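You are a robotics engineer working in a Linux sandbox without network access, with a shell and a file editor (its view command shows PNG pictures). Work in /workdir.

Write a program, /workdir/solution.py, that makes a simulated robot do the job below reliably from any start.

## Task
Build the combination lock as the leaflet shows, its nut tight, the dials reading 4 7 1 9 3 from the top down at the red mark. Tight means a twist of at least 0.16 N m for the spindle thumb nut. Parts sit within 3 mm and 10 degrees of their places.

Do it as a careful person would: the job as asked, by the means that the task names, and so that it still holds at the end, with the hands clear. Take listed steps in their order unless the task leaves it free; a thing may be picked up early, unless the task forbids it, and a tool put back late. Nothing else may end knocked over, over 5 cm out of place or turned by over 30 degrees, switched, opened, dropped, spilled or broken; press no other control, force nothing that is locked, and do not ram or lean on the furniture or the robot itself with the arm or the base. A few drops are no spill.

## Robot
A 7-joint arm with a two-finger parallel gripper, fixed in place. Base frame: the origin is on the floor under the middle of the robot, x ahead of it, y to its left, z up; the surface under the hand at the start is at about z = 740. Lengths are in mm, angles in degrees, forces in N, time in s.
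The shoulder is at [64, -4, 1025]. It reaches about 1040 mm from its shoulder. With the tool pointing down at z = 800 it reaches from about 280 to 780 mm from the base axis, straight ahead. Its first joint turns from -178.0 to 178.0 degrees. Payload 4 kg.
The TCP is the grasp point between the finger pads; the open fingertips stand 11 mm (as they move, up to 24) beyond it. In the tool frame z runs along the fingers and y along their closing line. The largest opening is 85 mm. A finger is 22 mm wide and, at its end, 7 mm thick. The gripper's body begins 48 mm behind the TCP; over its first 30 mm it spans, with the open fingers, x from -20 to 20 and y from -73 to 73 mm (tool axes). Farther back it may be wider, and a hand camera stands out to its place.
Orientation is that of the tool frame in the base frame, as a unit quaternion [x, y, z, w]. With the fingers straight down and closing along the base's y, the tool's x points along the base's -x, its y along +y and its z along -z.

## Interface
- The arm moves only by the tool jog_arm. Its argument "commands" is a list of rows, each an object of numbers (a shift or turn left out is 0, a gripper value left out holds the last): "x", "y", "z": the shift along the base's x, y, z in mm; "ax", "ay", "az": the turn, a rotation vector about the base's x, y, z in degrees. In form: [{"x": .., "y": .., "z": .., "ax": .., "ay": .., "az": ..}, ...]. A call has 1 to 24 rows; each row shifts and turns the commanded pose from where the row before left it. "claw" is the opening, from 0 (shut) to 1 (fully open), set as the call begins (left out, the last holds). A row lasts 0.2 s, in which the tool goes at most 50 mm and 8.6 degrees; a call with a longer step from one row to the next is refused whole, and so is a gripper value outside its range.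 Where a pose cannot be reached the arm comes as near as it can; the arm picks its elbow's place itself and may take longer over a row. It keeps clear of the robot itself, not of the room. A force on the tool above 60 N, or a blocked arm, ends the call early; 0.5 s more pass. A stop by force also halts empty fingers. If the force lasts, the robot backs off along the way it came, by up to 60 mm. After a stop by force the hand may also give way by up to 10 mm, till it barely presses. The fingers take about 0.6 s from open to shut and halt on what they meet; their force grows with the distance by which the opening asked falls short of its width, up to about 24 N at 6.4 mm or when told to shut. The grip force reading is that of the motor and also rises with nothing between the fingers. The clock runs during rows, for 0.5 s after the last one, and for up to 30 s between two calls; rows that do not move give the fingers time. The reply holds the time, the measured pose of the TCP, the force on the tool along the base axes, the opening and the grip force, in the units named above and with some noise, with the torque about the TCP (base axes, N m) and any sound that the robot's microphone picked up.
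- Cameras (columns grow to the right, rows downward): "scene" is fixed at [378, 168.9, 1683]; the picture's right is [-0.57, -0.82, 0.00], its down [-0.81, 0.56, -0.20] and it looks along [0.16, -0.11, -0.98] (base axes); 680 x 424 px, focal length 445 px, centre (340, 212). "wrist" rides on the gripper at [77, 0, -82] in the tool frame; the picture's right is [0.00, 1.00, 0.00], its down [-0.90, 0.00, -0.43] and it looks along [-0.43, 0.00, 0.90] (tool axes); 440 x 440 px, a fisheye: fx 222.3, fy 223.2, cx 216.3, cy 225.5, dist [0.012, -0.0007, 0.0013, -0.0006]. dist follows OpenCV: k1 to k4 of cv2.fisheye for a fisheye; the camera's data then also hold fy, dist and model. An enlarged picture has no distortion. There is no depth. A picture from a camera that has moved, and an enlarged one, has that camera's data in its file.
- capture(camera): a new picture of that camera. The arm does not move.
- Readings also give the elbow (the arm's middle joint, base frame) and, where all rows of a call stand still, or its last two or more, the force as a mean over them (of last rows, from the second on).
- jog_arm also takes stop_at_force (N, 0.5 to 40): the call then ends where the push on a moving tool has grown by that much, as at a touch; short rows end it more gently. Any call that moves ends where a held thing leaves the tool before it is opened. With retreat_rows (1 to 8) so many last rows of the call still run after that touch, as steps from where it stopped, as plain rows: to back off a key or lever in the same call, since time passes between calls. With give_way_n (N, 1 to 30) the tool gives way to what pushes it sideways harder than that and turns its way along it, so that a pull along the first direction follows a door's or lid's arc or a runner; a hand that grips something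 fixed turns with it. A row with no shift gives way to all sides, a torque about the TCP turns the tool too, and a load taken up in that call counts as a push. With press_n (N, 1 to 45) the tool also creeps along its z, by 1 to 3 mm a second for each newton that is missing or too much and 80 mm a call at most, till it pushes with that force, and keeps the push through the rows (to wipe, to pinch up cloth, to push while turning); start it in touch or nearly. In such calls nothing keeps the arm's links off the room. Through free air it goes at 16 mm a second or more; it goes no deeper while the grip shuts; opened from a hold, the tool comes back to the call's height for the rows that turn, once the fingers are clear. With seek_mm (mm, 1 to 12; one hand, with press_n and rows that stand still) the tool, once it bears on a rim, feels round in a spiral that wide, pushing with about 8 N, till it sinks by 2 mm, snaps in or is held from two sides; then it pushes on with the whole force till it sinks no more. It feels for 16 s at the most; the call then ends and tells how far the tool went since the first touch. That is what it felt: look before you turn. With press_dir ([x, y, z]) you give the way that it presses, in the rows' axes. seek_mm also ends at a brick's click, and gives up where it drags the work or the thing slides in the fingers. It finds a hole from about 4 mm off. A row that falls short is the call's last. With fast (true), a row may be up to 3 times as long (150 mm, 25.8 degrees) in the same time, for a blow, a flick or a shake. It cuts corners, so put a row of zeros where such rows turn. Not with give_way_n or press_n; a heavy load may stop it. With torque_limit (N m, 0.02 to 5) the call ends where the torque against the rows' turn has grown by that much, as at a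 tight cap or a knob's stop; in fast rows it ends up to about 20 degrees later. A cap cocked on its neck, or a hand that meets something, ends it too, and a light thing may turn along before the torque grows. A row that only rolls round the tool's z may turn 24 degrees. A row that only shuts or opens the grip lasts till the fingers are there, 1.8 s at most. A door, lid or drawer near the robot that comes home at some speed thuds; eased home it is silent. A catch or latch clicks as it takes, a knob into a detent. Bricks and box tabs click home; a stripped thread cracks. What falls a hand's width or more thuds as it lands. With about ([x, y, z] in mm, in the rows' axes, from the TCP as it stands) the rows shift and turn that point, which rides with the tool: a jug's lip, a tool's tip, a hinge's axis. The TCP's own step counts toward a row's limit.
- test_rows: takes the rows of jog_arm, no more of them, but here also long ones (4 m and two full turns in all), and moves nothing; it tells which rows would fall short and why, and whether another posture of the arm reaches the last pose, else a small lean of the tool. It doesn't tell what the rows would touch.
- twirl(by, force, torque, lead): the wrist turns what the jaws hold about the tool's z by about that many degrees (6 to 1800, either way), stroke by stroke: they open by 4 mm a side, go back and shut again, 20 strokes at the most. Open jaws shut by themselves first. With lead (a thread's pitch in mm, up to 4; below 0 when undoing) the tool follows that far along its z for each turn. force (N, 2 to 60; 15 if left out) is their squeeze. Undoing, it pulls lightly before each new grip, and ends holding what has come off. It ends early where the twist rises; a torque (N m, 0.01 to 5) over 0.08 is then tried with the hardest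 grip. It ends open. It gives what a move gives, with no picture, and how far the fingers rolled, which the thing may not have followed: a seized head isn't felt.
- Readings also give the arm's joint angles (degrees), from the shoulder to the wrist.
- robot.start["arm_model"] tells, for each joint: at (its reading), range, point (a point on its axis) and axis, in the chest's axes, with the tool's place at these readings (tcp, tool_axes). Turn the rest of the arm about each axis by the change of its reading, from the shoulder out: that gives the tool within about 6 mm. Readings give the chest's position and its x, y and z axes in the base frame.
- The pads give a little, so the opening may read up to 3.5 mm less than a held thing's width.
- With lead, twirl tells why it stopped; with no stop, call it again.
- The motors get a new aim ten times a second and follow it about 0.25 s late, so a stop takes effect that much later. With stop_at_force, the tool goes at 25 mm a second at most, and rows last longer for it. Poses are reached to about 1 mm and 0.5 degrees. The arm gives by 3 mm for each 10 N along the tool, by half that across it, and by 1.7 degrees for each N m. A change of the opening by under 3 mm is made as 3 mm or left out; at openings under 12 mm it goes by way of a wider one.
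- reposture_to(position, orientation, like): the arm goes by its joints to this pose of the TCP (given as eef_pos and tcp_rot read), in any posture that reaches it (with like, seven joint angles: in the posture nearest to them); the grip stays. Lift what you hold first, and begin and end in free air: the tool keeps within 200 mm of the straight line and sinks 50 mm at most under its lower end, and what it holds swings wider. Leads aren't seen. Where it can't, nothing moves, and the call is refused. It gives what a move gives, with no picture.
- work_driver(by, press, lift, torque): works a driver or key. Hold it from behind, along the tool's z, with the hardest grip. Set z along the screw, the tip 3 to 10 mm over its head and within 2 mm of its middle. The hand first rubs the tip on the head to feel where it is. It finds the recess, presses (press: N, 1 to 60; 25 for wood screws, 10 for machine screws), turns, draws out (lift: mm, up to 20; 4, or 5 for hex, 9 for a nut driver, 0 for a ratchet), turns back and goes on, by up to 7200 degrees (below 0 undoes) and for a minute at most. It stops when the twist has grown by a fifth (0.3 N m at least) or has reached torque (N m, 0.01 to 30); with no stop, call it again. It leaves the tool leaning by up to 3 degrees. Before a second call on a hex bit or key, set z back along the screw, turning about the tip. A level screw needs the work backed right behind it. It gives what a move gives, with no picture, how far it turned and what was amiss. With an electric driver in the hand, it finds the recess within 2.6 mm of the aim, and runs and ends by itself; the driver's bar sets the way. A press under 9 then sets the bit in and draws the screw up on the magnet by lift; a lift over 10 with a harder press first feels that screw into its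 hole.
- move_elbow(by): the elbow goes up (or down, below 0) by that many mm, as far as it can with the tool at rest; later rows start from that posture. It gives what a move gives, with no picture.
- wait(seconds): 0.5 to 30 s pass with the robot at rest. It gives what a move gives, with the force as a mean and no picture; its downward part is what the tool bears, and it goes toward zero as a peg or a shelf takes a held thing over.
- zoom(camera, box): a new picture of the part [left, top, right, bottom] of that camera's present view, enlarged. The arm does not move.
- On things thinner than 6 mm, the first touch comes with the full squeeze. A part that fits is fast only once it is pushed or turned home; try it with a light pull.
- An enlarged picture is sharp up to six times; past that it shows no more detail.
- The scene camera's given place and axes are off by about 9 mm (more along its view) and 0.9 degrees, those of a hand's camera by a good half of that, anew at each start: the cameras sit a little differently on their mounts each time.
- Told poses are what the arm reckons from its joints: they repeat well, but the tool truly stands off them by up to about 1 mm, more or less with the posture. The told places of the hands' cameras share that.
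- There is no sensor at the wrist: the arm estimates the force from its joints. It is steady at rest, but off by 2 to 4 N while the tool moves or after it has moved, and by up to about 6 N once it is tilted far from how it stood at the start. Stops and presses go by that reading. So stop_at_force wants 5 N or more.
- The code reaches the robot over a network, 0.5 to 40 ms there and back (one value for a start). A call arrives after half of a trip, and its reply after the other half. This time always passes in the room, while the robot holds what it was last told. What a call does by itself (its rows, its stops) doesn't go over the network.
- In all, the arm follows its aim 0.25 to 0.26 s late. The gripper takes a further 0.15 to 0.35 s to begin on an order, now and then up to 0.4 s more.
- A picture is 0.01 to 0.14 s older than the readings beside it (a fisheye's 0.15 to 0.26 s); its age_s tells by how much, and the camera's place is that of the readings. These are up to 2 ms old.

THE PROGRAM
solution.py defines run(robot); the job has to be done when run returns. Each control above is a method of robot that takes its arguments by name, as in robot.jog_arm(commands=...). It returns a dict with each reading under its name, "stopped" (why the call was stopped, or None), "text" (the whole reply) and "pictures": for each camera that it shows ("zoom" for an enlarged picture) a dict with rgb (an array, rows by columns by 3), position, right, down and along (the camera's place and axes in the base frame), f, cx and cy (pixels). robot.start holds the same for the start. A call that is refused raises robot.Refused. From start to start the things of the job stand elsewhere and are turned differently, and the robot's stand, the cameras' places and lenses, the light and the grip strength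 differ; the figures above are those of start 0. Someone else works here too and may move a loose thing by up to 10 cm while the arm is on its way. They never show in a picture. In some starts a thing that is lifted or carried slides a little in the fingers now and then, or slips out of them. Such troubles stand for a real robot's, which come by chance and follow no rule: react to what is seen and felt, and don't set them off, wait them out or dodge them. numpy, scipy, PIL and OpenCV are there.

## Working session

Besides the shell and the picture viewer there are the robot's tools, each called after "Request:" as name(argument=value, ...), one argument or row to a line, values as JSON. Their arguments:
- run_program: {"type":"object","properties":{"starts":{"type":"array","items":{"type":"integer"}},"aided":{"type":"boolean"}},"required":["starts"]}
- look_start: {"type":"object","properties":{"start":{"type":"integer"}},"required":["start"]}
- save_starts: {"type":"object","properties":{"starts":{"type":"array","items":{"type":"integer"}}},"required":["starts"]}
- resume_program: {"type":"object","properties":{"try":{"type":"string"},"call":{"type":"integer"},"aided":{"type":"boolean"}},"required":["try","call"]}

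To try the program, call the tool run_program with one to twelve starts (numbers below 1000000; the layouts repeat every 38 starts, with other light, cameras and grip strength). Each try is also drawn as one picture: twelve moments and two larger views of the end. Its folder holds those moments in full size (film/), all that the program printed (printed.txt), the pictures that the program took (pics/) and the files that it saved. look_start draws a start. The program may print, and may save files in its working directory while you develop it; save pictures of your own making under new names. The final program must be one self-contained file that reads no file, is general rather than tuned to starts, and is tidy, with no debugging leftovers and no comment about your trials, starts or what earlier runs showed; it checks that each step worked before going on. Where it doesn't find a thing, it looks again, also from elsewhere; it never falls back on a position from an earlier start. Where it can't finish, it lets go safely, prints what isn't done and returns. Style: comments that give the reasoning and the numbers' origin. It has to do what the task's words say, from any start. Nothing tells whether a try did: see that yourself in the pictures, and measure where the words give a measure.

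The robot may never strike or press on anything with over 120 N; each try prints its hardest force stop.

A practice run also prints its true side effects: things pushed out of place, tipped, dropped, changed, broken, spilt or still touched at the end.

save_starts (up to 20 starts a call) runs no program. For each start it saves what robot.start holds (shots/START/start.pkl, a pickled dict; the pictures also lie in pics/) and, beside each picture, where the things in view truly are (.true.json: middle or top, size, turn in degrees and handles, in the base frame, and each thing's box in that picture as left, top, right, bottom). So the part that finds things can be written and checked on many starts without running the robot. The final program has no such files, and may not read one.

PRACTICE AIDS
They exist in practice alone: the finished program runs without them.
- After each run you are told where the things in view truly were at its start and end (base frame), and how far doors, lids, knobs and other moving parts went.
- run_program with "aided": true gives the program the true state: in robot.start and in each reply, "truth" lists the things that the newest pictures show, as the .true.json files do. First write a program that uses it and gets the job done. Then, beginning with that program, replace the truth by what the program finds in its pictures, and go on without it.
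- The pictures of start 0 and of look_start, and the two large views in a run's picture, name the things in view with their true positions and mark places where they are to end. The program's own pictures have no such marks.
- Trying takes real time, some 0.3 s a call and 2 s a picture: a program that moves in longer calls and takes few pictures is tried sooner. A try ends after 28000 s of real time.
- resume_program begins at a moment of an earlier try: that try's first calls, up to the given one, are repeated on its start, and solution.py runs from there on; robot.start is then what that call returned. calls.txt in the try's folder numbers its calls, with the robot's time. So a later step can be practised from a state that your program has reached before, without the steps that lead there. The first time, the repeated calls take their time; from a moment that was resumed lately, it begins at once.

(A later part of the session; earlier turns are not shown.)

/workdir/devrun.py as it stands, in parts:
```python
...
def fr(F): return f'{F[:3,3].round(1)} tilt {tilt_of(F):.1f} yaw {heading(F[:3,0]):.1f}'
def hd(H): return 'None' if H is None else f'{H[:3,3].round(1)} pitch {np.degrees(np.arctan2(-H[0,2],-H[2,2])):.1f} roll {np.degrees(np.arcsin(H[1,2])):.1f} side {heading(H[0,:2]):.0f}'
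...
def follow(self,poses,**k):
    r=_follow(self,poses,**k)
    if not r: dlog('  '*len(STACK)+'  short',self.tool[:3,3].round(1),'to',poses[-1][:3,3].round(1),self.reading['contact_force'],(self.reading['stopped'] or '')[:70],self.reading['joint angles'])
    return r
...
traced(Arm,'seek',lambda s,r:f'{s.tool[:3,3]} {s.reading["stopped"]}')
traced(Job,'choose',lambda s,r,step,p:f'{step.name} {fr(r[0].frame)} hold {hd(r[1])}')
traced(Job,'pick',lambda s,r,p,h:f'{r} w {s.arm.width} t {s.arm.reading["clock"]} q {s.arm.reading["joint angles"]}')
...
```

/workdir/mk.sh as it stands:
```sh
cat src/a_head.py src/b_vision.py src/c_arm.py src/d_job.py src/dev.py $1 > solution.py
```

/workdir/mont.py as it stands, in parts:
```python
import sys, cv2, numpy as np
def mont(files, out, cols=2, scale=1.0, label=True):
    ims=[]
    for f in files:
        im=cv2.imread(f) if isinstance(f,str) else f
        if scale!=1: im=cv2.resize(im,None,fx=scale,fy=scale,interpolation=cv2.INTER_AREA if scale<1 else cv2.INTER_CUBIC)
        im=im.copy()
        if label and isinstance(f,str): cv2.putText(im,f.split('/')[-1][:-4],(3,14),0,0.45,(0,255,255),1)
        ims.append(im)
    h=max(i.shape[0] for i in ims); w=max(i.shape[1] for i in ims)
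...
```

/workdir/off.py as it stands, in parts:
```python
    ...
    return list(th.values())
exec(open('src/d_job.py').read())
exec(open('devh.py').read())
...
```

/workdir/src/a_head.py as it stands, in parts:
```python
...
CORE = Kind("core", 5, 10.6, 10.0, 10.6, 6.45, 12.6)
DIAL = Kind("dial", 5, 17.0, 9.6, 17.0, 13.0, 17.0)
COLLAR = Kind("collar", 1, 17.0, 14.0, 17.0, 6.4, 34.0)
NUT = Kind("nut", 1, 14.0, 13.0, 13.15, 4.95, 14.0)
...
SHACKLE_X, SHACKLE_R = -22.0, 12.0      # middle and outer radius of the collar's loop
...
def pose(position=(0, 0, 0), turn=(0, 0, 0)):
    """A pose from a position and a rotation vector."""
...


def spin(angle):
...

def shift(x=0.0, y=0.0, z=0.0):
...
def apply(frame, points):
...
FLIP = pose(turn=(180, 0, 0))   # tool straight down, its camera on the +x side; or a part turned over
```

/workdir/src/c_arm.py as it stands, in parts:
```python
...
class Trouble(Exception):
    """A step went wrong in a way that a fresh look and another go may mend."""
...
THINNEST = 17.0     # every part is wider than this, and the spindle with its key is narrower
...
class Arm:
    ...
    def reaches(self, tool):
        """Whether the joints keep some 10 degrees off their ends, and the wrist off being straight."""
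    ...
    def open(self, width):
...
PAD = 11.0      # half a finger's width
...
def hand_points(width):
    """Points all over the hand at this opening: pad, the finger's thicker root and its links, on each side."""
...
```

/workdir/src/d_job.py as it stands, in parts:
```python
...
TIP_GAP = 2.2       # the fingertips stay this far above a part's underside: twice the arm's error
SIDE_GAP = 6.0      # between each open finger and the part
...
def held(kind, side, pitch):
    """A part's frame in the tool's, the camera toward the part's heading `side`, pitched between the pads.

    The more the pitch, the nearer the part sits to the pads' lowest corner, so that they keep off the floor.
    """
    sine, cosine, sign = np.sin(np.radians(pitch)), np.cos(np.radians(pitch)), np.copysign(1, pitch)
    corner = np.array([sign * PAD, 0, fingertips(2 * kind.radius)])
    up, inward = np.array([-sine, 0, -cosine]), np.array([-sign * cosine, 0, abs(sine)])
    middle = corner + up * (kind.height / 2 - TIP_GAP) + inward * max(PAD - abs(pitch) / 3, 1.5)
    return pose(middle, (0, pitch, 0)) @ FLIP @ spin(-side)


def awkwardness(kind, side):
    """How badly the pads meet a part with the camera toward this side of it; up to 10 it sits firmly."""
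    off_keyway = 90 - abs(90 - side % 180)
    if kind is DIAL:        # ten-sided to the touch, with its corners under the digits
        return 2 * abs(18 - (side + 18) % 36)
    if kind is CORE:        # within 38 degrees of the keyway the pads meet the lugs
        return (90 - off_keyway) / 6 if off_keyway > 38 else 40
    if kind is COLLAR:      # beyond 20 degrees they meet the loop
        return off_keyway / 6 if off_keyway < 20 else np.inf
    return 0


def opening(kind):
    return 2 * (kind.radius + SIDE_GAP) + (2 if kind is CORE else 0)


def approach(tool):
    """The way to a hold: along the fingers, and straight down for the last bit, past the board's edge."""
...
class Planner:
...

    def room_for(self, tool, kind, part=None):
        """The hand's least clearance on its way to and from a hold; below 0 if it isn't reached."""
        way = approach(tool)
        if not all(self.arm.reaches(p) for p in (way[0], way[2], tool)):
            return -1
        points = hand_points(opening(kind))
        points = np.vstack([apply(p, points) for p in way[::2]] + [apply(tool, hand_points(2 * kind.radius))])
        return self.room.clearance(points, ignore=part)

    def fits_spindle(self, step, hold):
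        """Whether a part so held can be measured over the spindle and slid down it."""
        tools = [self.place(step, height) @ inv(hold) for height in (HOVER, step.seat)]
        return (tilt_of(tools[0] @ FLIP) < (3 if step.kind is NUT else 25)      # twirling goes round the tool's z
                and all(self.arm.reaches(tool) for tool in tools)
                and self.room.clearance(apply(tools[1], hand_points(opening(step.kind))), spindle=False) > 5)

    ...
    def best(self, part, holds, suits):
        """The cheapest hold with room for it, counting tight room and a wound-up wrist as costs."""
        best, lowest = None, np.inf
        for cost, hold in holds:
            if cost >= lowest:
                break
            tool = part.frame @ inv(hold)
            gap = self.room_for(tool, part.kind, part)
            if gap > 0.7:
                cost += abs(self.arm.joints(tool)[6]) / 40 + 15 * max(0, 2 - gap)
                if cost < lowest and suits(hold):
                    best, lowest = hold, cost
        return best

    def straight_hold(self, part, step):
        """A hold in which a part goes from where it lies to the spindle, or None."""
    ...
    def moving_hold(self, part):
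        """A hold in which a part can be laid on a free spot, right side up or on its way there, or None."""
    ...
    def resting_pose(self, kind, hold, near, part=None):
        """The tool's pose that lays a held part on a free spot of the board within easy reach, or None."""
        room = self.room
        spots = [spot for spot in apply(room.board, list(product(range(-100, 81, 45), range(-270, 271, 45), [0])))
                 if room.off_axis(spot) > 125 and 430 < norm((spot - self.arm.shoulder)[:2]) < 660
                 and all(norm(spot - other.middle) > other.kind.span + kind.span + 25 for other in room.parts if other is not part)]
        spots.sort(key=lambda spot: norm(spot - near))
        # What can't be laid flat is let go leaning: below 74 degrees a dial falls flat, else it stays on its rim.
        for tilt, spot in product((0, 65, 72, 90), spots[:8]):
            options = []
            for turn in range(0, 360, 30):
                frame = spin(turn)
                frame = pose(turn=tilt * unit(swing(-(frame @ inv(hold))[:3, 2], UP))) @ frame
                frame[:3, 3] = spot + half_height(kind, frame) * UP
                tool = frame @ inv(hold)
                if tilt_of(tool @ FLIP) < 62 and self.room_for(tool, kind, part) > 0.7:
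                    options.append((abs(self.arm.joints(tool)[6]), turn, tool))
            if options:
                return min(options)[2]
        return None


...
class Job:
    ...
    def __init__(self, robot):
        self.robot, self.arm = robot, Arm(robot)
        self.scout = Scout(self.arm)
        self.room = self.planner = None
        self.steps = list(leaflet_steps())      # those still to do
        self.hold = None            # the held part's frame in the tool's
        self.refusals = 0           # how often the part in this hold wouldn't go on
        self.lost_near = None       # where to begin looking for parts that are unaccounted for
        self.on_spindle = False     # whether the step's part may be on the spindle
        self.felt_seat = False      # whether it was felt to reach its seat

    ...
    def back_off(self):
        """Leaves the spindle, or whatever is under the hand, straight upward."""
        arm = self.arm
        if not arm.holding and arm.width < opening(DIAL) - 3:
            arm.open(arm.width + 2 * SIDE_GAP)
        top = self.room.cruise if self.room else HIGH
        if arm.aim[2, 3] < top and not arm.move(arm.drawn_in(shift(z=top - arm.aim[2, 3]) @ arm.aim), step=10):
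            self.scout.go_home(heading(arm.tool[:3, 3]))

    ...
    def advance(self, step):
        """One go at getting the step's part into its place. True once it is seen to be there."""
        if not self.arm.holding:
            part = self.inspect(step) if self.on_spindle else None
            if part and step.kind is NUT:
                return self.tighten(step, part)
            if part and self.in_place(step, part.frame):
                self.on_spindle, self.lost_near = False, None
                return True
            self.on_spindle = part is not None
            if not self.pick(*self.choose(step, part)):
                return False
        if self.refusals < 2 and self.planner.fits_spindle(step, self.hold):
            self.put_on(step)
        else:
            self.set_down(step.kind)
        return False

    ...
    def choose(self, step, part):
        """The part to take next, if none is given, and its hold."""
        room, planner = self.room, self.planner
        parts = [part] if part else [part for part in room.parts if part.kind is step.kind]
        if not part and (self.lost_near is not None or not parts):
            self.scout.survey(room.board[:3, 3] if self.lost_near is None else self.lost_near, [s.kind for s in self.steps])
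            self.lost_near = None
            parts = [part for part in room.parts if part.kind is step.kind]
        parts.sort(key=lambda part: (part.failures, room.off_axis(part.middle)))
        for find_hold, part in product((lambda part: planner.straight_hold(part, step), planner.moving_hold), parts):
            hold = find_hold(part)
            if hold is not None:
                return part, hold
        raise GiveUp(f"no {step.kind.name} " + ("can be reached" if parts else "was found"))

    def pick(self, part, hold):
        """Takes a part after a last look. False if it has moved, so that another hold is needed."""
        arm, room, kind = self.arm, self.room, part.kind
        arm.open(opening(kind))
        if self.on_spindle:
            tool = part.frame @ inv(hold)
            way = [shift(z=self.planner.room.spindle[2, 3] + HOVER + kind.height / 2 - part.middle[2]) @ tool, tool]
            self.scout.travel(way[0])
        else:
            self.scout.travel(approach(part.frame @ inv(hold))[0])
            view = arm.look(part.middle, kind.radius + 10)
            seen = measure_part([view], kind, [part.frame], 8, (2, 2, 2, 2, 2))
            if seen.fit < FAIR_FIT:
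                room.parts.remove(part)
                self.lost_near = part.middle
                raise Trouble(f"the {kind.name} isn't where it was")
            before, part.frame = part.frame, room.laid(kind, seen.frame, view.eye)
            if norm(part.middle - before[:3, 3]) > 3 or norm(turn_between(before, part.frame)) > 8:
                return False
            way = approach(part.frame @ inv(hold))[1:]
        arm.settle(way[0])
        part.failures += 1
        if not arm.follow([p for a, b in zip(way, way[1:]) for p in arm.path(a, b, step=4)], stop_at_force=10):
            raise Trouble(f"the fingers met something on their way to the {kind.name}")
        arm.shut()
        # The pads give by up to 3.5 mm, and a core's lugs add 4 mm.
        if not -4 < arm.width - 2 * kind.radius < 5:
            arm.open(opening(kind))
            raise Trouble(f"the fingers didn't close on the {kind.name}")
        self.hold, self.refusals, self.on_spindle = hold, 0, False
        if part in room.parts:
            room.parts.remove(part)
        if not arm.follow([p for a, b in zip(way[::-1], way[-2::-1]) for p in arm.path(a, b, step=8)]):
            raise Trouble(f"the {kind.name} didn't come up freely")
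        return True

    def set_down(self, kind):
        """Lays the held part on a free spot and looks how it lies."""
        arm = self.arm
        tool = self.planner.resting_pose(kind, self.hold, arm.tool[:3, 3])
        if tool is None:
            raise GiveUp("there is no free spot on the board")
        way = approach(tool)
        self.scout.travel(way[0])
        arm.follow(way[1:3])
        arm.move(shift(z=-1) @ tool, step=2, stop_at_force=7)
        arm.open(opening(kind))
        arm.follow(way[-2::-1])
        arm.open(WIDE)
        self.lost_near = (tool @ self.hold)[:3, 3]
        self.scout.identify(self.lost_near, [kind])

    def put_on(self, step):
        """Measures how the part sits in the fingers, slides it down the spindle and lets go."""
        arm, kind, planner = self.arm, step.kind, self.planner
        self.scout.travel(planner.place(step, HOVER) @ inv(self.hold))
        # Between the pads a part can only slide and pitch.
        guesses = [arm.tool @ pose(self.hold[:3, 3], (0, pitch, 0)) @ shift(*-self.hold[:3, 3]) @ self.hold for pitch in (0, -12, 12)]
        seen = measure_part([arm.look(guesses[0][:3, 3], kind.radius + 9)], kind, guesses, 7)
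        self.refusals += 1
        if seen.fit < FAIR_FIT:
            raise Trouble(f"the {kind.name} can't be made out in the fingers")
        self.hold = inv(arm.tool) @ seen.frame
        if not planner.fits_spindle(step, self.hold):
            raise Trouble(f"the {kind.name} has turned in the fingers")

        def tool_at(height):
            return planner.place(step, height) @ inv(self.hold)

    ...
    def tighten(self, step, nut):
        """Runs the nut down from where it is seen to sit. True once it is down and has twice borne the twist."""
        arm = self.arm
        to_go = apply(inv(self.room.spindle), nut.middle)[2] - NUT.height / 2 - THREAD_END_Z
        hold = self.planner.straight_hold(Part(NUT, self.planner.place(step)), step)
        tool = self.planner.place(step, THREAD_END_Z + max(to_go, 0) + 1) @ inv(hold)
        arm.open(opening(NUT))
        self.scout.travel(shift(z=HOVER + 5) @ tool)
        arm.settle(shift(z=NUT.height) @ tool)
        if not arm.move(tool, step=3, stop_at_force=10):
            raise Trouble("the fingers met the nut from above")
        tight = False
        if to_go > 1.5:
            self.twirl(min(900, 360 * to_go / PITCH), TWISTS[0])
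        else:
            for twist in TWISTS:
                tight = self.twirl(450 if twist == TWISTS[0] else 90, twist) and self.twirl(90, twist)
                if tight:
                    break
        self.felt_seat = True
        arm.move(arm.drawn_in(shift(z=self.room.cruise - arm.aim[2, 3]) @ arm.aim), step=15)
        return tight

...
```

```bash
cd /workdir && cat runs/015_start0/log.txt; ls runs/015_start0 runs/015_start0/pics | head -30
```

```text
    go_home [17.1, 12.6, 1.4, 87.7, -0.4, 79.6, -1.3] [0.0s]
    calibrate True [609.8 119.4 871.6] tilt 0.0 yaw 179.6 [0.8s]
  find_leaflet 184.0 [0.1s]
        see#[10] core [545.7 292.2 755.5] tilt 0.9 yaw -116.4 fit 0.89 True 
        see#[10] nut [543.9 290.9 746.8] tilt 7.3 yaw 0.1 fit 0.53 True 
      identify [548. 292. 756.] -> 1 [0.3s]
        see#[11] core [656.7 261.6 755. ] tilt 0.7 yaw -157.3 fit 0.91 True 
        see#[11] nut [654.8 260.5 746.3] tilt 4.0 yaw -0.1 fit 0.65 True 
      identify [658. 260. 756.] -> 2 [0.2s]
        see#[12] core [700.6  44.  755.5] tilt 0.7 yaw 133.9 fit 0.91 True 
        see#[12] nut [698.2  42.4 745.9] tilt 3.8 yaw -0.0 fit 0.45 True 
      identify [700.  42. 756.] -> 3 [0.3s]
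        see#[13] core [714.7 101.7 755.6] tilt 0.8 yaw 23.5 fit 0.86 True 
        see#[13] nut [712.1  99.7 745.1] tilt 5.2 yaw -0.1 fit 0.55 True 
      identify [715.  99. 756.] -> 4 [0.3s]
        see#[15] core [539.7 249.4 755.8] tilt 0.6 yaw -160.3 fit 0.90 True 
        see#[15] nut [537.1 248.2 746.2] tilt 4.8 yaw -0.1 fit 0.61 True 
      identify [542. 246. 756.] -> 5 [0.3s]
        see#[17] dial [591.   13.9 756.4] tilt 0.4 yaw -177.8 fit 0.90 True 
        see#[17] nut [590.4  14.1 753.8] tilt 0.8 yaw 0.0 fit 0.57 True 
      identify [587.  13. 756.] -> 6 [0.3s]
        see#[20] dial [416.2  39.6 746. ] tilt 0.1 yaw -0.7 fit 0.91 True 
        see#[20] collar [417.5  39.8 739.6] tilt 2.9 yaw 0.0 fit 0.45 False 
        see#[20] nut [415.7  39.7 743.5] tilt 0.9 yaw 0.0 fit 0.56 True 
      identify [419.  37. 756.] -> 7 [0.2s]
        see#[21] core [498.8 181.7 756.4] tilt 2.7 yaw 0.0 fit 0.49 False 
        see#[21] collar [512.  196.5 757.5] tilt 0.2 yaw 44.9 fit 0.84 True 
      identify [500. 186. 756.] -> 8 [0.2s]
        see#[24] nut [374.9 156.8 747.8] tilt 0.5 yaw 0.0 fit 0.84 True 
      identify [374. 156. 756.] -> 9 [0.2s]
        see#[26] core [607.6 -98.7 750.6] tilt 3.2 yaw -0.0 fit 0.55 False 
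        see#[26] dial [604.1 -96.2 756.3] tilt 0.8 yaw -0.0 fit 0.89 False 
        see#[26] collar [608.9 -98.8 756.9] tilt 7.1 yaw -0.1 fit 0.51 False 
        see#[26] nut [603.8 -95.9 754.1] tilt 0.6 yaw 0.0 fit 0.60 True 
        see#[27] core [607.4 -98.4 747.1] tilt 2.0 yaw -0.0 fit 0.49 False 
        see#[27] dial [603.5 -97.3 756.8] tilt 0.1 yaw 43.0 fit 0.91 True 
        see#[27] collar [ 604.8 -102.1  756.2] tilt 4.0 yaw -0.0 fit 0.48 False 
        see#[27] nut [603.3 -96.9 754.5] tilt 0.7 yaw 0.0 fit 0.54 True 
      identify [605. -97. 756.] -> 10 [0.5s]
        see#[28] dial [677.4 -96.3 756.3] tilt 0.1 yaw -100.0 fit 0.93 True 
        see#[28] collar [ 678.3 -100.4  754.5] tilt 4.7 yaw -0.0 fit 0.57 False 
        see#[28] nut [677.3 -95.8 754.1] tilt 0.5 yaw 0.0 fit 0.54 True 
      identify [679. -96. 756.] -> 11 [0.3s]
        see#[32] core [ 541.  -109.   750.8] tilt 3.2 yaw -0.0 fit 0.49 False 
        see#[32] dial [ 537.8 -106.   756.6] tilt 0.5 yaw 0.0 fit 0.88 False 
        see#[32] collar [ 543.3 -109.8  758.6] tilt 2.1 yaw 0.0 fit 0.49 False 
        see#[32] nut [ 536.8 -105.7  753.5] tilt 1.3 yaw 0.0 fit 0.62 True 
        see#[33] dial [ 537.2 -105.8  755.7] tilt 0.9 yaw 37.7 fit 0.87 True 
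        see#[33] collar [ 536.5 -106.4  752.2] tilt 2.9 yaw -0.0 fit 0.63 False 
        see#[33] nut [ 537.5 -105.2  754.9] tilt 1.0 yaw -0.0 fit 0.49 True 
      identify [ 540. -106.  756.] -> 12 [0.5s]
    survey 12 parts [5.8s]
  choose core 1 [714.7 101.7 755.6] tilt 0.0 yaw 23.5 hold [ 0.   0.  21.3] pitch -0.0 roll -0.0 side -90 [5.9s]
    see#[34] core [715.1 101.3 756.3] tilt 0.1 yaw 23.7 fit 0.92 True [ 0.2 -0.5  0.7  0.1 -0.1  0.2]
  pick True w 21.1 t 121.5 q [19.2, 63.2, 30.1, 50.1, -28.1, 72.6, -61.8] [0.1s]
    see#[35] core [609.3 118.5 896.8] tilt 0.6 yaw -180.0 fit 0.81 True [ 0.2 -0.1  0.4  0.2  0.2  0.6]
    short [610.9 119.3 881.7] to [610.1 119.2 824.8] [-0.4, -1.4, 0.4]  [11.1, 42.6, -1.7, 74.6, 1.2, 62.9, 76.0]
    seek [609.9 119.3 823.6] stopped in row 3: it sank and bears again, or is held from two sides; the commanded pose is now the measured one [0.0s]
  put_on [ 0.1 -0.2 20.9] pitch -0.2 roll -0.2 side -91 [0.3s]
    see#[36] core [610.3 118.8 801.6] tilt 0.7 yaw 178.2 fit 0.60 True [-0.5  0.6 -0.  -0.2  0.7 -1.4]
  inspect [-0.5  0.6 -0.  -0.2  0.7 -1.4] [0.2s]
  choose dial 1 (at 3) [590.4  13.9 755.4] tilt 0.0 yaw -177.8 hold [ 0.   0.  20.7] pitch -0.0 roll -0.0 side -144 [0.0s]
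    see#[37] dial [590.9  13.7 756.4] tilt 0.6 yaw -178.0 fit 0.87 True [-0.5  0.2  1.   0.5 -0.4 -0.2]
  pick RAISED Slipped('the part slipped out of the fingers') | stopped: stopped in row 6: the held thing left the tool; the commanded pose is now the measured one w 0.0 at [589.9  13.3 802.1] t 171.5 [6.8, 44.8, 9.1, 87.8, -8.5, 47.7, 43.3]
  back_off 176.9 [0.0s]
        see#[43] core [594.1  11.2 752.8] tilt 5.9 yaw 0.1 fit 0.52 False 
        see#[43] dial [589.9  13.1 756.2] tilt 1.4 yaw -177.3 fit 0.91 True 
        see#[43] collar [590.5  13.1 748.9] tilt 5.8 yaw 0.1 fit 0.53 False 
        see#[43] nut [590.2  13.2 755. ] tilt 0.6 yaw 0.0 fit 0.59 True 
      identify [590.   8. 756.] -> 11 [0.2s]
    survey 11 parts [1.2s]
  choose dial 1 (at 3) [589.5  13.4 755.4] tilt 0.0 yaw -177.3 hold [ 0.   0.  20.7] pitch -0.0 roll -0.0 side -144 [1.2s]
    see#[44] dial [590.1  13.3 756.1] tilt 0.6 yaw -178.0 fit 0.87 True [-0.6  0.1  0.8  0.4 -0.3 -0.7]
  pick True w 32.3 t 205.3 q [8.0, 44.8, 11.3, 87.9, -10.6, 48.2, 45.2] [0.1s]
    see#[45] dial [609.3 119.6 896.6] tilt 1.6 yaw 70.8 fit 0.73 True [ 0.4 -0.   0.1  0.7 -1.3 -0.8]
  put_on [-0.3 -0.2 20.7] pitch -1.5 roll 0.2 side -143 [0.2s]
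    see#[46] dial [609.2 118.8 801.2] tilt 0.6 yaw 72.2 fit 0.76 True [-0.8  0.4 -0.1 -0.6 -0.1  0.6]
  inspect [-0.8  0.4 -0.1 -0.6 -0.1  0.6] [0.2s]
  choose core 2 [700.6  44.  755.6] tilt 0.0 yaw 133.9 hold [ 0.   0.  21.3] pitch -0.0 roll -0.0 side -90 [0.0s]
    see#[47] core [700.7  43.7 755.9] tilt 0.5 yaw 134.1 fit 0.93 True [-0.2  0.1  0.3  0.4  0.3  0.1]
  pick True w 21.1 t 256.5 q [7.5, 58.3, 9.2, 56.9, -8.7, 65.6, 45.0] [0.2s]
    see#[48] core [609.9 119.1 897.1] tilt 1.1 yaw 179.5 fit 0.82 True [0.2 0.3 0.4 0.7 0.8 0.2]
  put_on [-0.3 -0.2 20.9] pitch -0.7 roll -0.8 side -90 [0.2s]
    see#[49] core [610.6 119.3 811.1] tilt 0.8 yaw 178.8 fit 0.62 True [-0.8  0.1 -0.5 -0.2  0.8 -0.9]
  inspect [-0.8  0.1 -0.5 -0.2  0.8 -0.9] [0.2s]
  choose dial 2 (at 9) [415.3  39.5 744.4] tilt 0.0 yaw -0.7 hold [ 0.   0.  20.7] pitch -0.0 roll -0.0 side 0 [0.0s]
    see#[50] dial [416.1  39.3 745.8] tilt 0.5 yaw -0.7 fit 0.93 True [ 0.8 -0.2  1.4 -0.2  0.5 -0. ]
  pick True w 32.3 t 298.4 q [22.0, 32.2, 21.6, 123.2, -24.3, 28.5, 17.4] [0.1s]
    see#[51] dial [609.3 118.8 896.3] tilt 1.2 yaw -144.8 fit 0.74 True [ 0.1  0.2 -0.3 -0.2  1.2 -0.3]
    short [610.2 119.9 841.5] to [610.1 120.  832.1] [1.4, 0.7, 0.8]  [40.0, 55.5, 56.4, 78.0, -45.6, 71.1, -124.8]
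    seek [609.  118.8 832.6] stopped in row 3: it sank and bears again, or is held from two sides; the commanded pose is now the measured one [0.0s]
  put_on [ 0.1 -0.2 21.1] pitch -1.2 roll -0.2 side 0 [0.2s]
    see#[52] dial [608.8 118.8 811.1] tilt 0.7 yaw -143.8 fit 0.74 True [ 1.2 -0.1 -0.3  0.5  0.5  0.6]
  inspect [ 1.2 -0.1 -0.3  0.5  0.5  0.6] [0.2s]
  choose core 3 [539.6 249.4 755.6] tilt 0.0 yaw -160.3 hold [ 0.   0.  21.3] pitch -0.0 roll -0.0 side -108 [0.1s]
    see#[53] core [539.8 249.8 756.2] tilt 0.5 yaw -160.4 fit 0.91 True [-0.3 -0.4  0.7  0.5 -0.  -0.1]
  pick True w 21.1 t 357.8 q [28.3, 45.8, 1.6, 84.7, -1.6, 49.6, 65.4] [0.1s]
    see#[54] core [610.  119.2 896.9] tilt 0.9 yaw -172.3 fit 0.82 True [ 0.1 -0.2  0.2  0.9 -0.2  8. ]
  put_on [ 0.2 -0.2 21. ] pitch -0.9 roll -0.0 side -116 [0.1s]
    see#[55] core [610.8 119.  821.1] tilt 0.9 yaw 179.2 fit 0.63 True [-1.   0.4 -0.4 -0.1  0.9 -0.4]
  inspect [-1.   0.4 -0.4 -0.1  0.9 -0.4] [0.1s]
  choose dial 3 (at 1) [603.6 -96.5 755.4] tilt 0.0 yaw 43.0 hold [ 0.   0.  20.7] pitch -0.0 roll -0.0 side -36 [0.0s]
    see#[56] dial [603.8 -96.4 756.2] tilt 0.6 yaw 43.3 fit 0.89 True [ 0.2 -0.1  0.9  0.2  0.6  0.3]
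  pick True w 32.3 t 397.7 q [3.0, 48.4, 23.6, 82.7, -21.8, 53.4, 34.0] [0.1s]
    see#[57] dial [609.9 119.3 897.5] tilt 0.6 yaw 143.1 fit 0.79 True [ 0.6 -0.1  1.2 -0.   0.7 -0.6]
    short [611.5 118.6 850.7] to [610.4 118.9 840.6] [1.3, -1.2, 2.3]  [12.7, 45.0, 1.7, 76.1, -1.8, 59.5, 97.6]
    seek [610.5 120.8 841.5] stopped in row 3: it sank and bears again, or is held from two sides; the commanded pose is now the measured one [0.0s]
  put_on [ 0.5 -0.2 19.5] pitch -0.6 roll -0.4 side -35 [0.2s]
    see#[58] dial [610.4 120.4 821.7] tilt 0.6 yaw 142.4 fit 0.70 True [ 0.1 -1.2  0.3 -0.5  0.4 -1.2]
  inspect [ 0.1 -1.2  0.3 -0.5  0.4 -1.2] [0.1s]
  choose core 4 [657.1 261.7 755.6] tilt 0.0 yaw -157.3 hold [ 0.   0.  21.3] pitch -0.0 roll -0.0 side -90 [0.0s]
    see#[59] core [656.6 261.4 755.5] tilt 0.6 yaw -157.3 fit 0.92 True [ 0.6  0.1 -0.1  0.6 -0.1 -0. ]
  pick True w 21.1 t 444.7 q [23.2, 59.6, -1.0, 53.9, 1.0, 66.5, 88.7] [0.1s]
    see#[60] core [609.4 119.  896.5] tilt 0.8 yaw 179.7 fit 0.80 True [ 0.2 -0.1 -0.1  0.8  0.2  0.1]
    short [610.6 119.1 881.9] to [610.1 119.  852.7] [1.5, -1.2, 0.7]  [14.0, 42.3, 4.3, 75.1, -4.1, 62.7, 80.7]
    seek [609.8 119.4 852.6] stopped in row 3: it sank and bears again, or is held from two sides; the commanded pose is now the measured one [0.0s]
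  put_on [ 0.1 -0.2 21.4] pitch -0.8 roll -0.2 side -90 [0.1s]
    see#[61] core [609.7 119.6 831.2] tilt 0.5 yaw 178.1 fit 0.58 True [ 0.1 -0.2 -0.3 -0.2  0.5 -1.6]
  inspect [ 0.1 -0.2 -0.3 -0.2  0.5 -1.6] [0.1s]
  choose dial 4 (at 7) [677.5 -95.7 755.4] tilt 0.0 yaw -100.0 hold [ 0.   0.  20.7] pitch -0.0 roll -0.0 side 108 [0.0s]
    see#[62] dial [678.3 -95.1 757.1] tilt 0.7 yaw -100.5 fit 0.87 True [-0.7  0.7  1.7 -0.6 -0.4 -0.5]
  pick True w 32.3 t 486.8 q [2.0, 56.8, 24.6, 63.6, -23.0, 63.8, 30.0] [0.1s]
    see#[63] dial [609.9 119.1 896.9] tilt 1.0 yaw -72.6 fit 0.79 True [-0.2  0.   0.6 -1.  -0.4 -0.1]
    short [609.5 119.2 860.9] to [609.5 119.  851.2] [1.4, -0.5, 3.2]  [22.4, 43.6, 19.1, 78.7, -15.9, 59.0, 35.7]
    seek [608.5 119.5 851.5] stopped in row 3: it sank and bears again, or is held from two sides; the commanded pose is now the measured one [0.0s]
  put_on [ 0.1 -0.2 20.1] pitch -1.1 roll -0.1 side 108 [0.1s]
    see#[64] dial [608.4 119.1 831.6] tilt 0.4 yaw -71.9 fit 0.72 True [-0.1 -1.5  0.2  0.3 -0.1  0.5]
  inspect [-0.1 -1.5  0.2  0.3 -0.1  0.5] [0.2s]
  choose core 5 [545.7 292.3 755.6] tilt 0.0 yaw -116.4 hold [ 0.   0.  21.3] pitch -0.0 roll -0.0 side 90 [0.0s]
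    see#[65] core [546.2 292.5 755.9] tilt 0.2 yaw -116.6 fit 0.94 True [-0.4  0.3  0.3 -0.1 -0.1 -0.2]
  pick True w 21.1 t 530.8 q [49.9, 52.5, 36.3, 79.3, -33.4, 59.1, -33.6] [0.2s]
    see#[66] core [609.9 120.  897. ] tilt 0.6 yaw 179.6 fit 0.84 True [-0.2 -0.2  0.5 -0.3  0.2 -0.1]
  put_on [-0.2 -0.2 20.8] pitch -0.3 roll 0.2 side 90 [0.1s]
    see#[67] core [610.7 119.2 841.3] tilt 0.6 yaw 177.3 fit 0.66 True [-0.9  0.2 -0.2 -0.   0.6 -2.4]
  inspect [-0.9  0.2 -0.2 -0.   0.6 -2.4] [0.2s]
  choose dial 5 (at 4) [ 537.  -105.9  755.4] tilt 0.0 yaw 37.7 hold [ 0.   0.  20.7] pitch -0.0 roll -0.0 side -36 [0.0s]
    see#[68] dial [ 538.  -106.2  756.2] tilt 0.7 yaw 37.8 fit 0.89 True [ 0.5 -0.8  0.8  0.2  0.6  0.2]
  pick True w 32.3 t 573.6 q [6.7, 43.7, 31.2, 97.1, -29.0, 47.5, 39.0] [0.1s]
    see#[69] dial [609.6 118.9 896.7] tilt 0.9 yaw 35.4 fit 0.79 True [ 0.2  0.   1.2  0.6  1.  -0.1]
    short [609.3 119.1 869.7] to [609.3 119.3 860.6] [1.0, -0.2, 2.9]  [31.0, 45.3, 34.8, 78.7, -27.0, 63.0, 7.0]
    seek [609.5 119.4 860.9] stopped in row 3: it sank and bears again, or is held from two sides; the commanded pose is now the measured one [0.0s]
  put_on [ 0.1 -0.1 19.6] pitch -1.2 roll -0.1 side -36 [0.1s]
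    see#[70] dial [610.3 119.4 841.7] tilt 0.6 yaw 35.0 fit 0.76 True [ 0.4 -0.3  0.3 -0.3 -0.5 -0.6]
  inspect [ 0.4 -0.3  0.3 -0.3 -0.5 -0.6] [0.1s]
  choose end collar [512.  196.4 757.6] tilt 0.0 yaw 44.9 hold [ 0.   0.  18.5] pitch -0.0 roll -0.0 side -9 [0.0s]
    see#[71] collar [511.9 196.5 758.2] tilt 0.2 yaw 44.7 fit 0.88 True [-0.   0.1  0.6 -0.1  0.2 -0.2]
  pick True w 33.7 t 618.2 q [39.0, 43.0, 25.1, 96.0, -23.5, 46.5, 32.1] [0.1s]
    see#[72] collar [610.7 118.7 899.6] tilt 0.4 yaw 178.7 fit 0.76 True [ 0.2  0.4  1.3 -0.2 -0.2 -0.5]
  put_on [ 0.1 -0.4 17.2] pitch 0.2 roll -0.2 side -9 [0.2s]
    see#[73] collar [609.7 119.1 853. ] tilt 0.1 yaw -178.5 fit 0.75 True [ 0.1  0.3 -0.6 -0.1  0.1  1.9]
  inspect [ 0.1  0.3 -0.6 -0.1  0.1  1.9] [0.1s]
  choose thumb nut [374.4 156.  746.1] tilt 0.0 yaw -0.0 hold [ 0.   0.  19.4] pitch -0.0 roll -0.0 side 36 [0.1s]
    see#[74] nut [374.8 156.5 747.1] tilt 0.1 yaw 0.0 fit 0.87 True [0.4 0.5 1.  0.  0.1 0. ]
  pick True w 27.5 t 654.2 q [47.7, 33.0, 29.0, 124.6, -31.9, 29.5, 41.7] [0.1s]
    see#[75] nut [609.7 119.  898.3] tilt 0.6 yaw 179.7 fit 0.83 True [-0.1  0.2  0.7 -0.5  0.3 -0. ]
    twirl 360 0.25 False rolled 360.0 None [609.9 119.3 894.3] [0.0s]
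  put_on [ 0.1 -0.2 18.7] pitch -0.5 roll -0.3 side 36 [0.2s]
    see#[76] nut [608.7 119.2 875.1] tilt 0.3 yaw 179.6 fit 0.76 True [ 1.1  0.2  7.1 -0.  -0.3  0. ]
  inspect [ 1.1  0.2 -0.7 -0.  -0.3  0. ] [0.2s]
    twirl 900 0.25 False rolled 900.0 None [609.7 119.7 893.2] [0.1s]
  tighten False [0.2s]
    see#[77] nut [610.4 119.3 870.8] tilt 0.3 yaw 179.6 fit 0.74 True [-0.6  0.1  2.8  0.1  0.3  0. ]
  inspect [-0.6  0.1 -5.   0.1  0.3  0. ] [0.2s]
    twirl 797 0.25 False rolled 797.0 None [609.4 119.7 890.6] [0.1s]
  tighten False [0.2s]
    see#[78] nut [609.8 119.2 868.4] tilt 0.1 yaw 179.6 fit 0.81 True [ 0.   0.2  0.3 -0.  -0.1  0. ]
  inspect [ 0.   0.2 -7.5 -0.  -0.1  0. ] [0.2s]
    twirl 450 0.25 True rolled 417.0 the twist at the wrist rose to the torque asked for [609.6 119.5 889. ] [0.1s]
    twirl 90 0.25 True rolled 2.0 the twist at the wrist rose to the torque asked for [609.5 119.5 889.1] [0.0s]
  tighten True [0.2s]
  check [] [0.1s]
  back_off 1013.0 [0.0s]
runs/015_start0:
calls.txt
data.pkl
film
film.png
log.txt
pics
printed.txt
solution.py

runs/015_start0/pics:
000_scene.json
000_scene.png
000_wrist.json
000_wrist.png
004_zoom.json
004_zoom.png
006_zoom.json
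006_zoom.png
009_zoom.json
009_zoom.png
011_zoom.json
011_zoom.png
015_zoom.json
015_zoom.png
017_zoom.json
017_zoom.png
020_zoom.json
020_zoom.png
022_zoom.json
```

View /workdir/runs/015_start0/film.png

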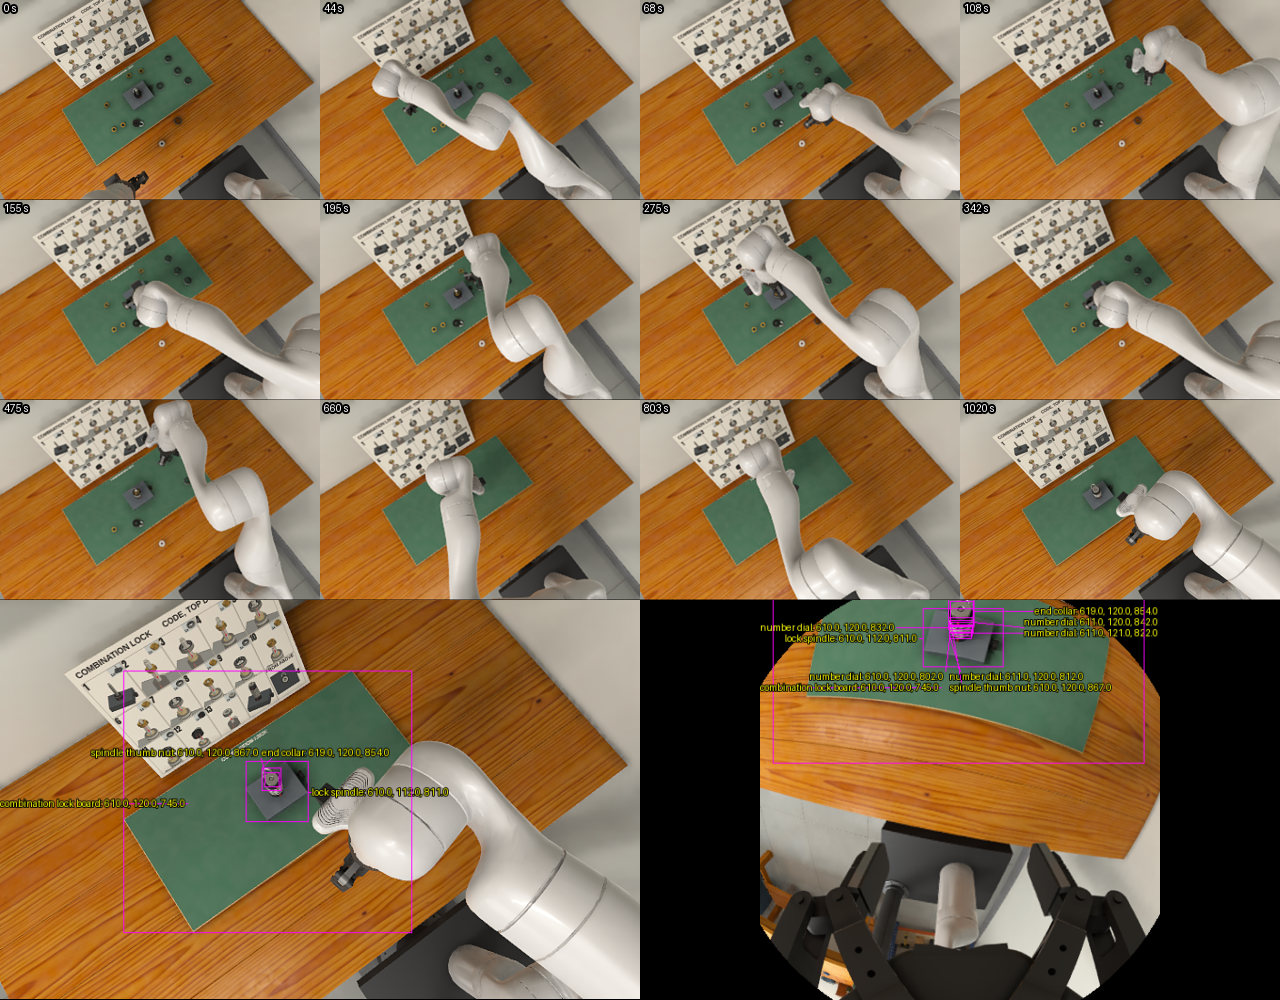

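```bash
cd /workdir && sed -n 1,30p runs/015_start0/calls.txt | cut -c1-220; grep -n "stop_at_force" runs/015_start0/calls.txt | cut -c1-100 | head; cat runs/015_start0/printed.txt; awk '{print $3}' runs/015_start0/calls.txt | sort | uniq -c | sort -rn | head
```

```text
1 7.4 s reposture_to
2 8.9 s jog_arm
3 8.9 s zoom
4 12.2 s jog_arm
5 12.2 s zoom
6 15.7 s jog_arm
7 15.7 s zoom
8 17.3 s jog_arm
9 17.3 s zoom
10 22.7 s jog_arm
11 24.8 s jog_arm
12 24.8 s zoom
13 26.9 s jog_arm
14 26.9 s zoom
15 30.1 s jog_arm
16 30.1 s zoom
17 31.7 s jog_arm
18 31.7 s zoom
19 37.5 s jog_arm
20 38.6 s jog_arm
21 38.6 s zoom
22 40.1 s jog_arm
23 40.1 s zoom
24 42.3 s jog_arm
25 42.3 s zoom
26 44.0 s jog_arm
27 44.0 s zoom
28 46.4 s jog_arm
29 46.4 s zoom
30 47.9 s jog_arm
dial 1 (at 3): the part slipped out of the fingers
The lock is built and its nut is tight.
    390 s
```

```bash
cd /workdir && python - <<'EOF'
import re
s=open('src/d_job.py').read()
def rep(a,b,n=1):
    global s
    assert s.count(a)==n,(a,s.count(a))
    s=s.replace(a,b)
rep('''    middle = corner + up * (kind.height / 2 - TIP_GAP) + inward * max(PAD - abs(pitch) / 3, 1.5)
    return pose(middle, (0, pitch, 0)) @ FLIP @ spin(-side)
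''','''    middle = corner + up * (kind.height / 2 - TIP_GAP) + inward * max(PAD - abs(pitch) / 3, 1.5)
    hold = pose(middle, (0, pitch, 0)) @ FLIP @ spin(-side)
    if girth(kind, hold) > 2 * kind.radius:     # by body and loop: the pads go midway between the two contacts
        return shift(y=-np.sign(hold[1, 0]) * (kind.radius - SHACKLE_R) / 2) @ hold @ shift(x=-SHACKLE_X / 2)
    return hold


def girth(kind, hold):
    """How wide a part so held is between the pads."""
    across = abs(hold[1, 0])
    return kind.radius + SHACKLE_R - SHACKLE_X * across if kind is COLLAR and across > 0.5 else 2 * kind.radius


def opening(kind, hold):
    return girth(kind, hold) + 2 * SIDE_GAP + (2 if kind is CORE else 0)
''')
rep('''    if kind is COLLAR:      # beyond 20 degrees they meet the loop
        return off_keyway / 6 if off_keyway < 20 else np.inf
    return 0


def opening(kind):
    return 2 * (kind.radius + SIDE_GAP) + (2 if kind is CORE else 0)
''','''    if kind is COLLAR:      # beyond 20 degrees one pad meets the loop, and from 40 on it meets it squarely
        return off_keyway / 6 if off_keyway < 20 else np.inf if off_keyway < 40 else 50 - off_keyway / 3
    return 0
''')
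rep('''    def room_for(self, tool, kind, part=None):
        """The hand's least clearance on its way to and from a hold; below 0 if it isn't reached."""
        way = approach(tool)
        if not all(self.arm.reaches(p) for p in (way[0], way[2], tool)):
            return -1
        points = hand_points(opening(kind))
        points = np.vstack([apply(p, points) for p in way[::2]] + [apply(tool, hand_points(2 * kind.radius))])
''','''    def room_for(self, tool, kind, hold, part=None):
        """The hand's least clearance on its way to and from a hold; below 0 if it isn't reached."""
        way = approach(tool)
        if not all(self.arm.reaches(p) for p in way[::2]):
            return -1
        points = hand_points(opening(kind, hold))
        points = np.vstack([apply(p, points) for p in way[::2]] + [apply(tool, hand_points(girth(kind, hold)))])
''')
rep("hand_points(opening(step.kind))), spindle=False)","hand_points(opening(step.kind, hold))), spindle=False)")
rep("gap = self.room_for(tool, part.kind, part)","gap = self.room_for(tool, part.kind, hold, part)")
rep("self.room_for(tool, kind, part) > 0.7","self.room_for(tool, kind, hold, part) > 0.7")
rep('''        if not arm.holding and arm.width < opening(DIAL) - 3:
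            arm.open(arm.width + 2 * SIDE_GAP)
''','''        if arm.width <= THINNEST:       # the fingers may have closed on the spindle
            arm.open(THINNEST + 2 * SIDE_GAP)
''')
rep("        self.refusals = 0           # how often the part in this hold wouldn't go on\n","        self.goes_left = 0          # how often this hold may still be tried at the spindle\n")
rep('''            if not self.pick(*self.choose(step, part)):
                return False
        if self.refusals < 2 and self.planner.fits_spindle(step, self.hold):
''','''            part, hold, self.goes_left = self.choose(step, part)
            if not self.pick(part, hold):
                return False
        if self.goes_left and self.planner.fits_spindle(step, self.hold):
            self.goes_left -= 1
''')
rep('''        """The part to take next, if none is given, and its hold."""''','''        """The part to take next, if none is given, its hold, and how often to try that at the spindle."""''')
rep('''        for find_hold, part in product((lambda part: planner.straight_hold(part, step), planner.moving_hold), parts):
            hold = find_hold(part)
            if hold is not None:
                return part, hold
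''','''        for straight, part in product((True, False), parts):
            hold = planner.straight_hold(part, step) if straight else planner.moving_hold(part)
            if hold is not None:
                return part, hold, 2 if straight else 0
''')
rep('''        arm.open(opening(kind))
        if self.on_spindle:
            tool = part.frame @ inv(hold)
            way = [shift(z=self.planner.room.spindle[2, 3]''','''        arm.open(opening(kind, hold))
        if self.on_spindle:
            tool = part.frame @ inv(hold)
            way = [shift(z=room.spindle[2, 3]''')
rep('''                room.parts.remove(part)
                self.lost_near = part.middle
                raise Trouble(f"the {kind.name} isn't where it was")
''','''                self.forget(part.middle, 1)
                raise Trouble(f"the {kind.name} isn't where it was")
''')
rep('''stop_at_force=10):
            raise Trouble(f"the fingers met something on their way to the {kind.name}")''','''stop_at_force=10):
            self.forget(part.middle, 140)       # whatever was shoved here came from up to 100 mm away
            raise Trouble(f"the fingers met something on their way to the {kind.name}")''')
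rep('''        if not -4 < arm.width - 2 * kind.radius < 5:
            arm.open(opening(kind))
''','''        if not -4 < arm.width - girth(kind, hold) < 5:
            arm.open(opening(kind, hold))
''')
rep("self.hold, self.refusals, self.on_spindle = hold, 0, False","self.hold, self.on_spindle = hold, False")
rep('''    def set_down(self, kind):''','''    def forget(self, point, within):
        """Has the parts round a point looked for anew."""
        self.room.parts = [part for part in self.room.parts if norm(part.middle - point) > within]
        self.lost_near = point

    def set_down(self, kind):''')
rep('''        arm.open(opening(kind))
        arm.follow(way[-2::-1])''','''        arm.open(opening(kind, self.hold))
        arm.follow(way[-2::-1])''')
rep("        self.refusals += 1\n","")
rep('''        else:
            arm.open(opening(kind))
''','''        else:
            arm.open(opening(kind, self.hold))
''')
rep("arm.open(opening(NUT))","arm.open(opening(NUT, hold))")
open('src/d_job.py','w').write(s)
s=open('devrun.py').read()
rep("f'{step.name} {fr(r[0].frame)} hold {hd(r[1])}'","f'{step.name} {fr(r[0].frame)} hold {hd(r[1])} goes {r[2]}'")
open('devrun.py','w').write(s)
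EOF
cat > /tmp/tt.py <<'EOF'
exec(open('off.py').read())
for side in (0,18,45,63,90,135,225,270,315):
    h=held(COLLAR,side,0); b=h[:3,3]; l=apply(h,(SHACKLE_X,0,0))
    print(side,girth(COLLAR,h).__round__(1),'body',b,'loop',l,'ext',min(b[1]-17,l[1]-12),max(b[1]+17,l[1]+12))
EOF
python /tmp/tt.py; python t8.py
```

```text
0 34.0 body [ 0.    0.   18.53] loop [-22.     0.    18.53] ext -17.0 17.0
18 34.0 body [ 0.    0.   18.53] loop [-20.92  -6.8   18.53] ext -18.798373876248846 17.0
45 44.6 body [ 7.78  5.28 18.53] loop [ -7.78 -10.28  18.53] ext -22.27817459305202 22.27817459305202
63 48.6 body [ 4.99  7.3  18.53] loop [ -4.99 -12.3   18.53] ext -24.301071766072045 24.301071766072045
90 51.0 body [ 0.    8.5  18.53] loop [ -0.   -13.5   18.53] ext -25.5 25.5
135 44.6 body [-7.78  5.28 18.53] loop [  7.78 -10.28  18.53] ext -22.278174593052025 22.278174593052025
225 44.6 body [-7.78 -5.28 18.53] loop [ 7.78 10.28 18.53] ext -22.27817459305202 22.27817459305202
270 51.0 body [-0.   -8.5  18.53] loop [ 0.   13.5  18.53] ext -25.5 25.5
315 44.6 body [ 7.78 -5.28 18.53] loop [-7.78 10.28 18.53] ext -22.278174593052025 22.278174593052025
0 0.5 -0 -0 -0 -0 -0 -0 -0 -0 -0 -0 -0 -0
1 0.4 -0 -0 -10 -0 -0 -0 -0 -10 20 -0 10 -0
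2 0.4 -0 -0 -10 -0 -0 -0 -0 -0 20 -0 -0 -0
3 0.5 -0 -0 -0 -0 -10 -0 20 -0 -0 -0 -0 -0
4 0.4 -10 -0 -0 -0 -0 -0 -0 -0 -0 -0 -0 -0
5 0.5 -0 -0 -0 -0 -0 -0 -0 -0 -10 -0 20 -0
6 1.1 -0 -0 -0 -0 -10 -0 -0 -0 M-45[778. 194. 745.] -0 -0 -0
7 0.7 -0 -0 -0 -0 -0 -0 M-30[843. 275. 756.] -0 M-38[839. 323. 756.] -0 -0 -0
8 0.5 -0 -0 -0 -0 -0 -0 -0 -0 -0 -0 -0 -0
9 0.5 -10 -0 -0 -0 -0 -0 -10 -0 -0 -0 -0 -0
10 0.4 -10 -0 -10 -0 -0 -0 20 -0 -0 -0 -0 -0
11 0.4 -0 -0 -10 -0 -10 -0 -0 -0 -0 -0 -0 -0
12 0.4 -0 -0 -0 -0 -0 -0 -0 -0 -0 -0 -0 -0
13 0.4 -0 -0 -0 -0 -0 -0 -0 -0 -0 -0 -10 -0
14 0.5 -0 -0 -0 -0 -0 -0 -0 -0 -0 -0 -0 -0
15 1.1 -0 -0 -0 -10 -10 -0 -0 -0 M-30[772. 436. 756.] -0 M-0[480. 312. 747.] -0
16 0.5 -0 -0 -0 -0 -10 -0 -0 -0 -0 -0 -0 -0
17 0.5 -0 -0 -0 -0 -0 -0 -10 -0 -0 10 -0 -0
18 1.7 -0 -0 -0 -0 -10 -0 -10 -0 -0 -0 M10[450. 326. 750.] M38[453. 189. 753.]
19 1.1 -0 -0 -0 -0 -0 -0 -10 -0 -0 -0 M-0[433. 161. 747.] -0
```

```bash
cd /workdir && sh mk.sh devrun.py && python -c "import solution"
```

```text
(no output)
```

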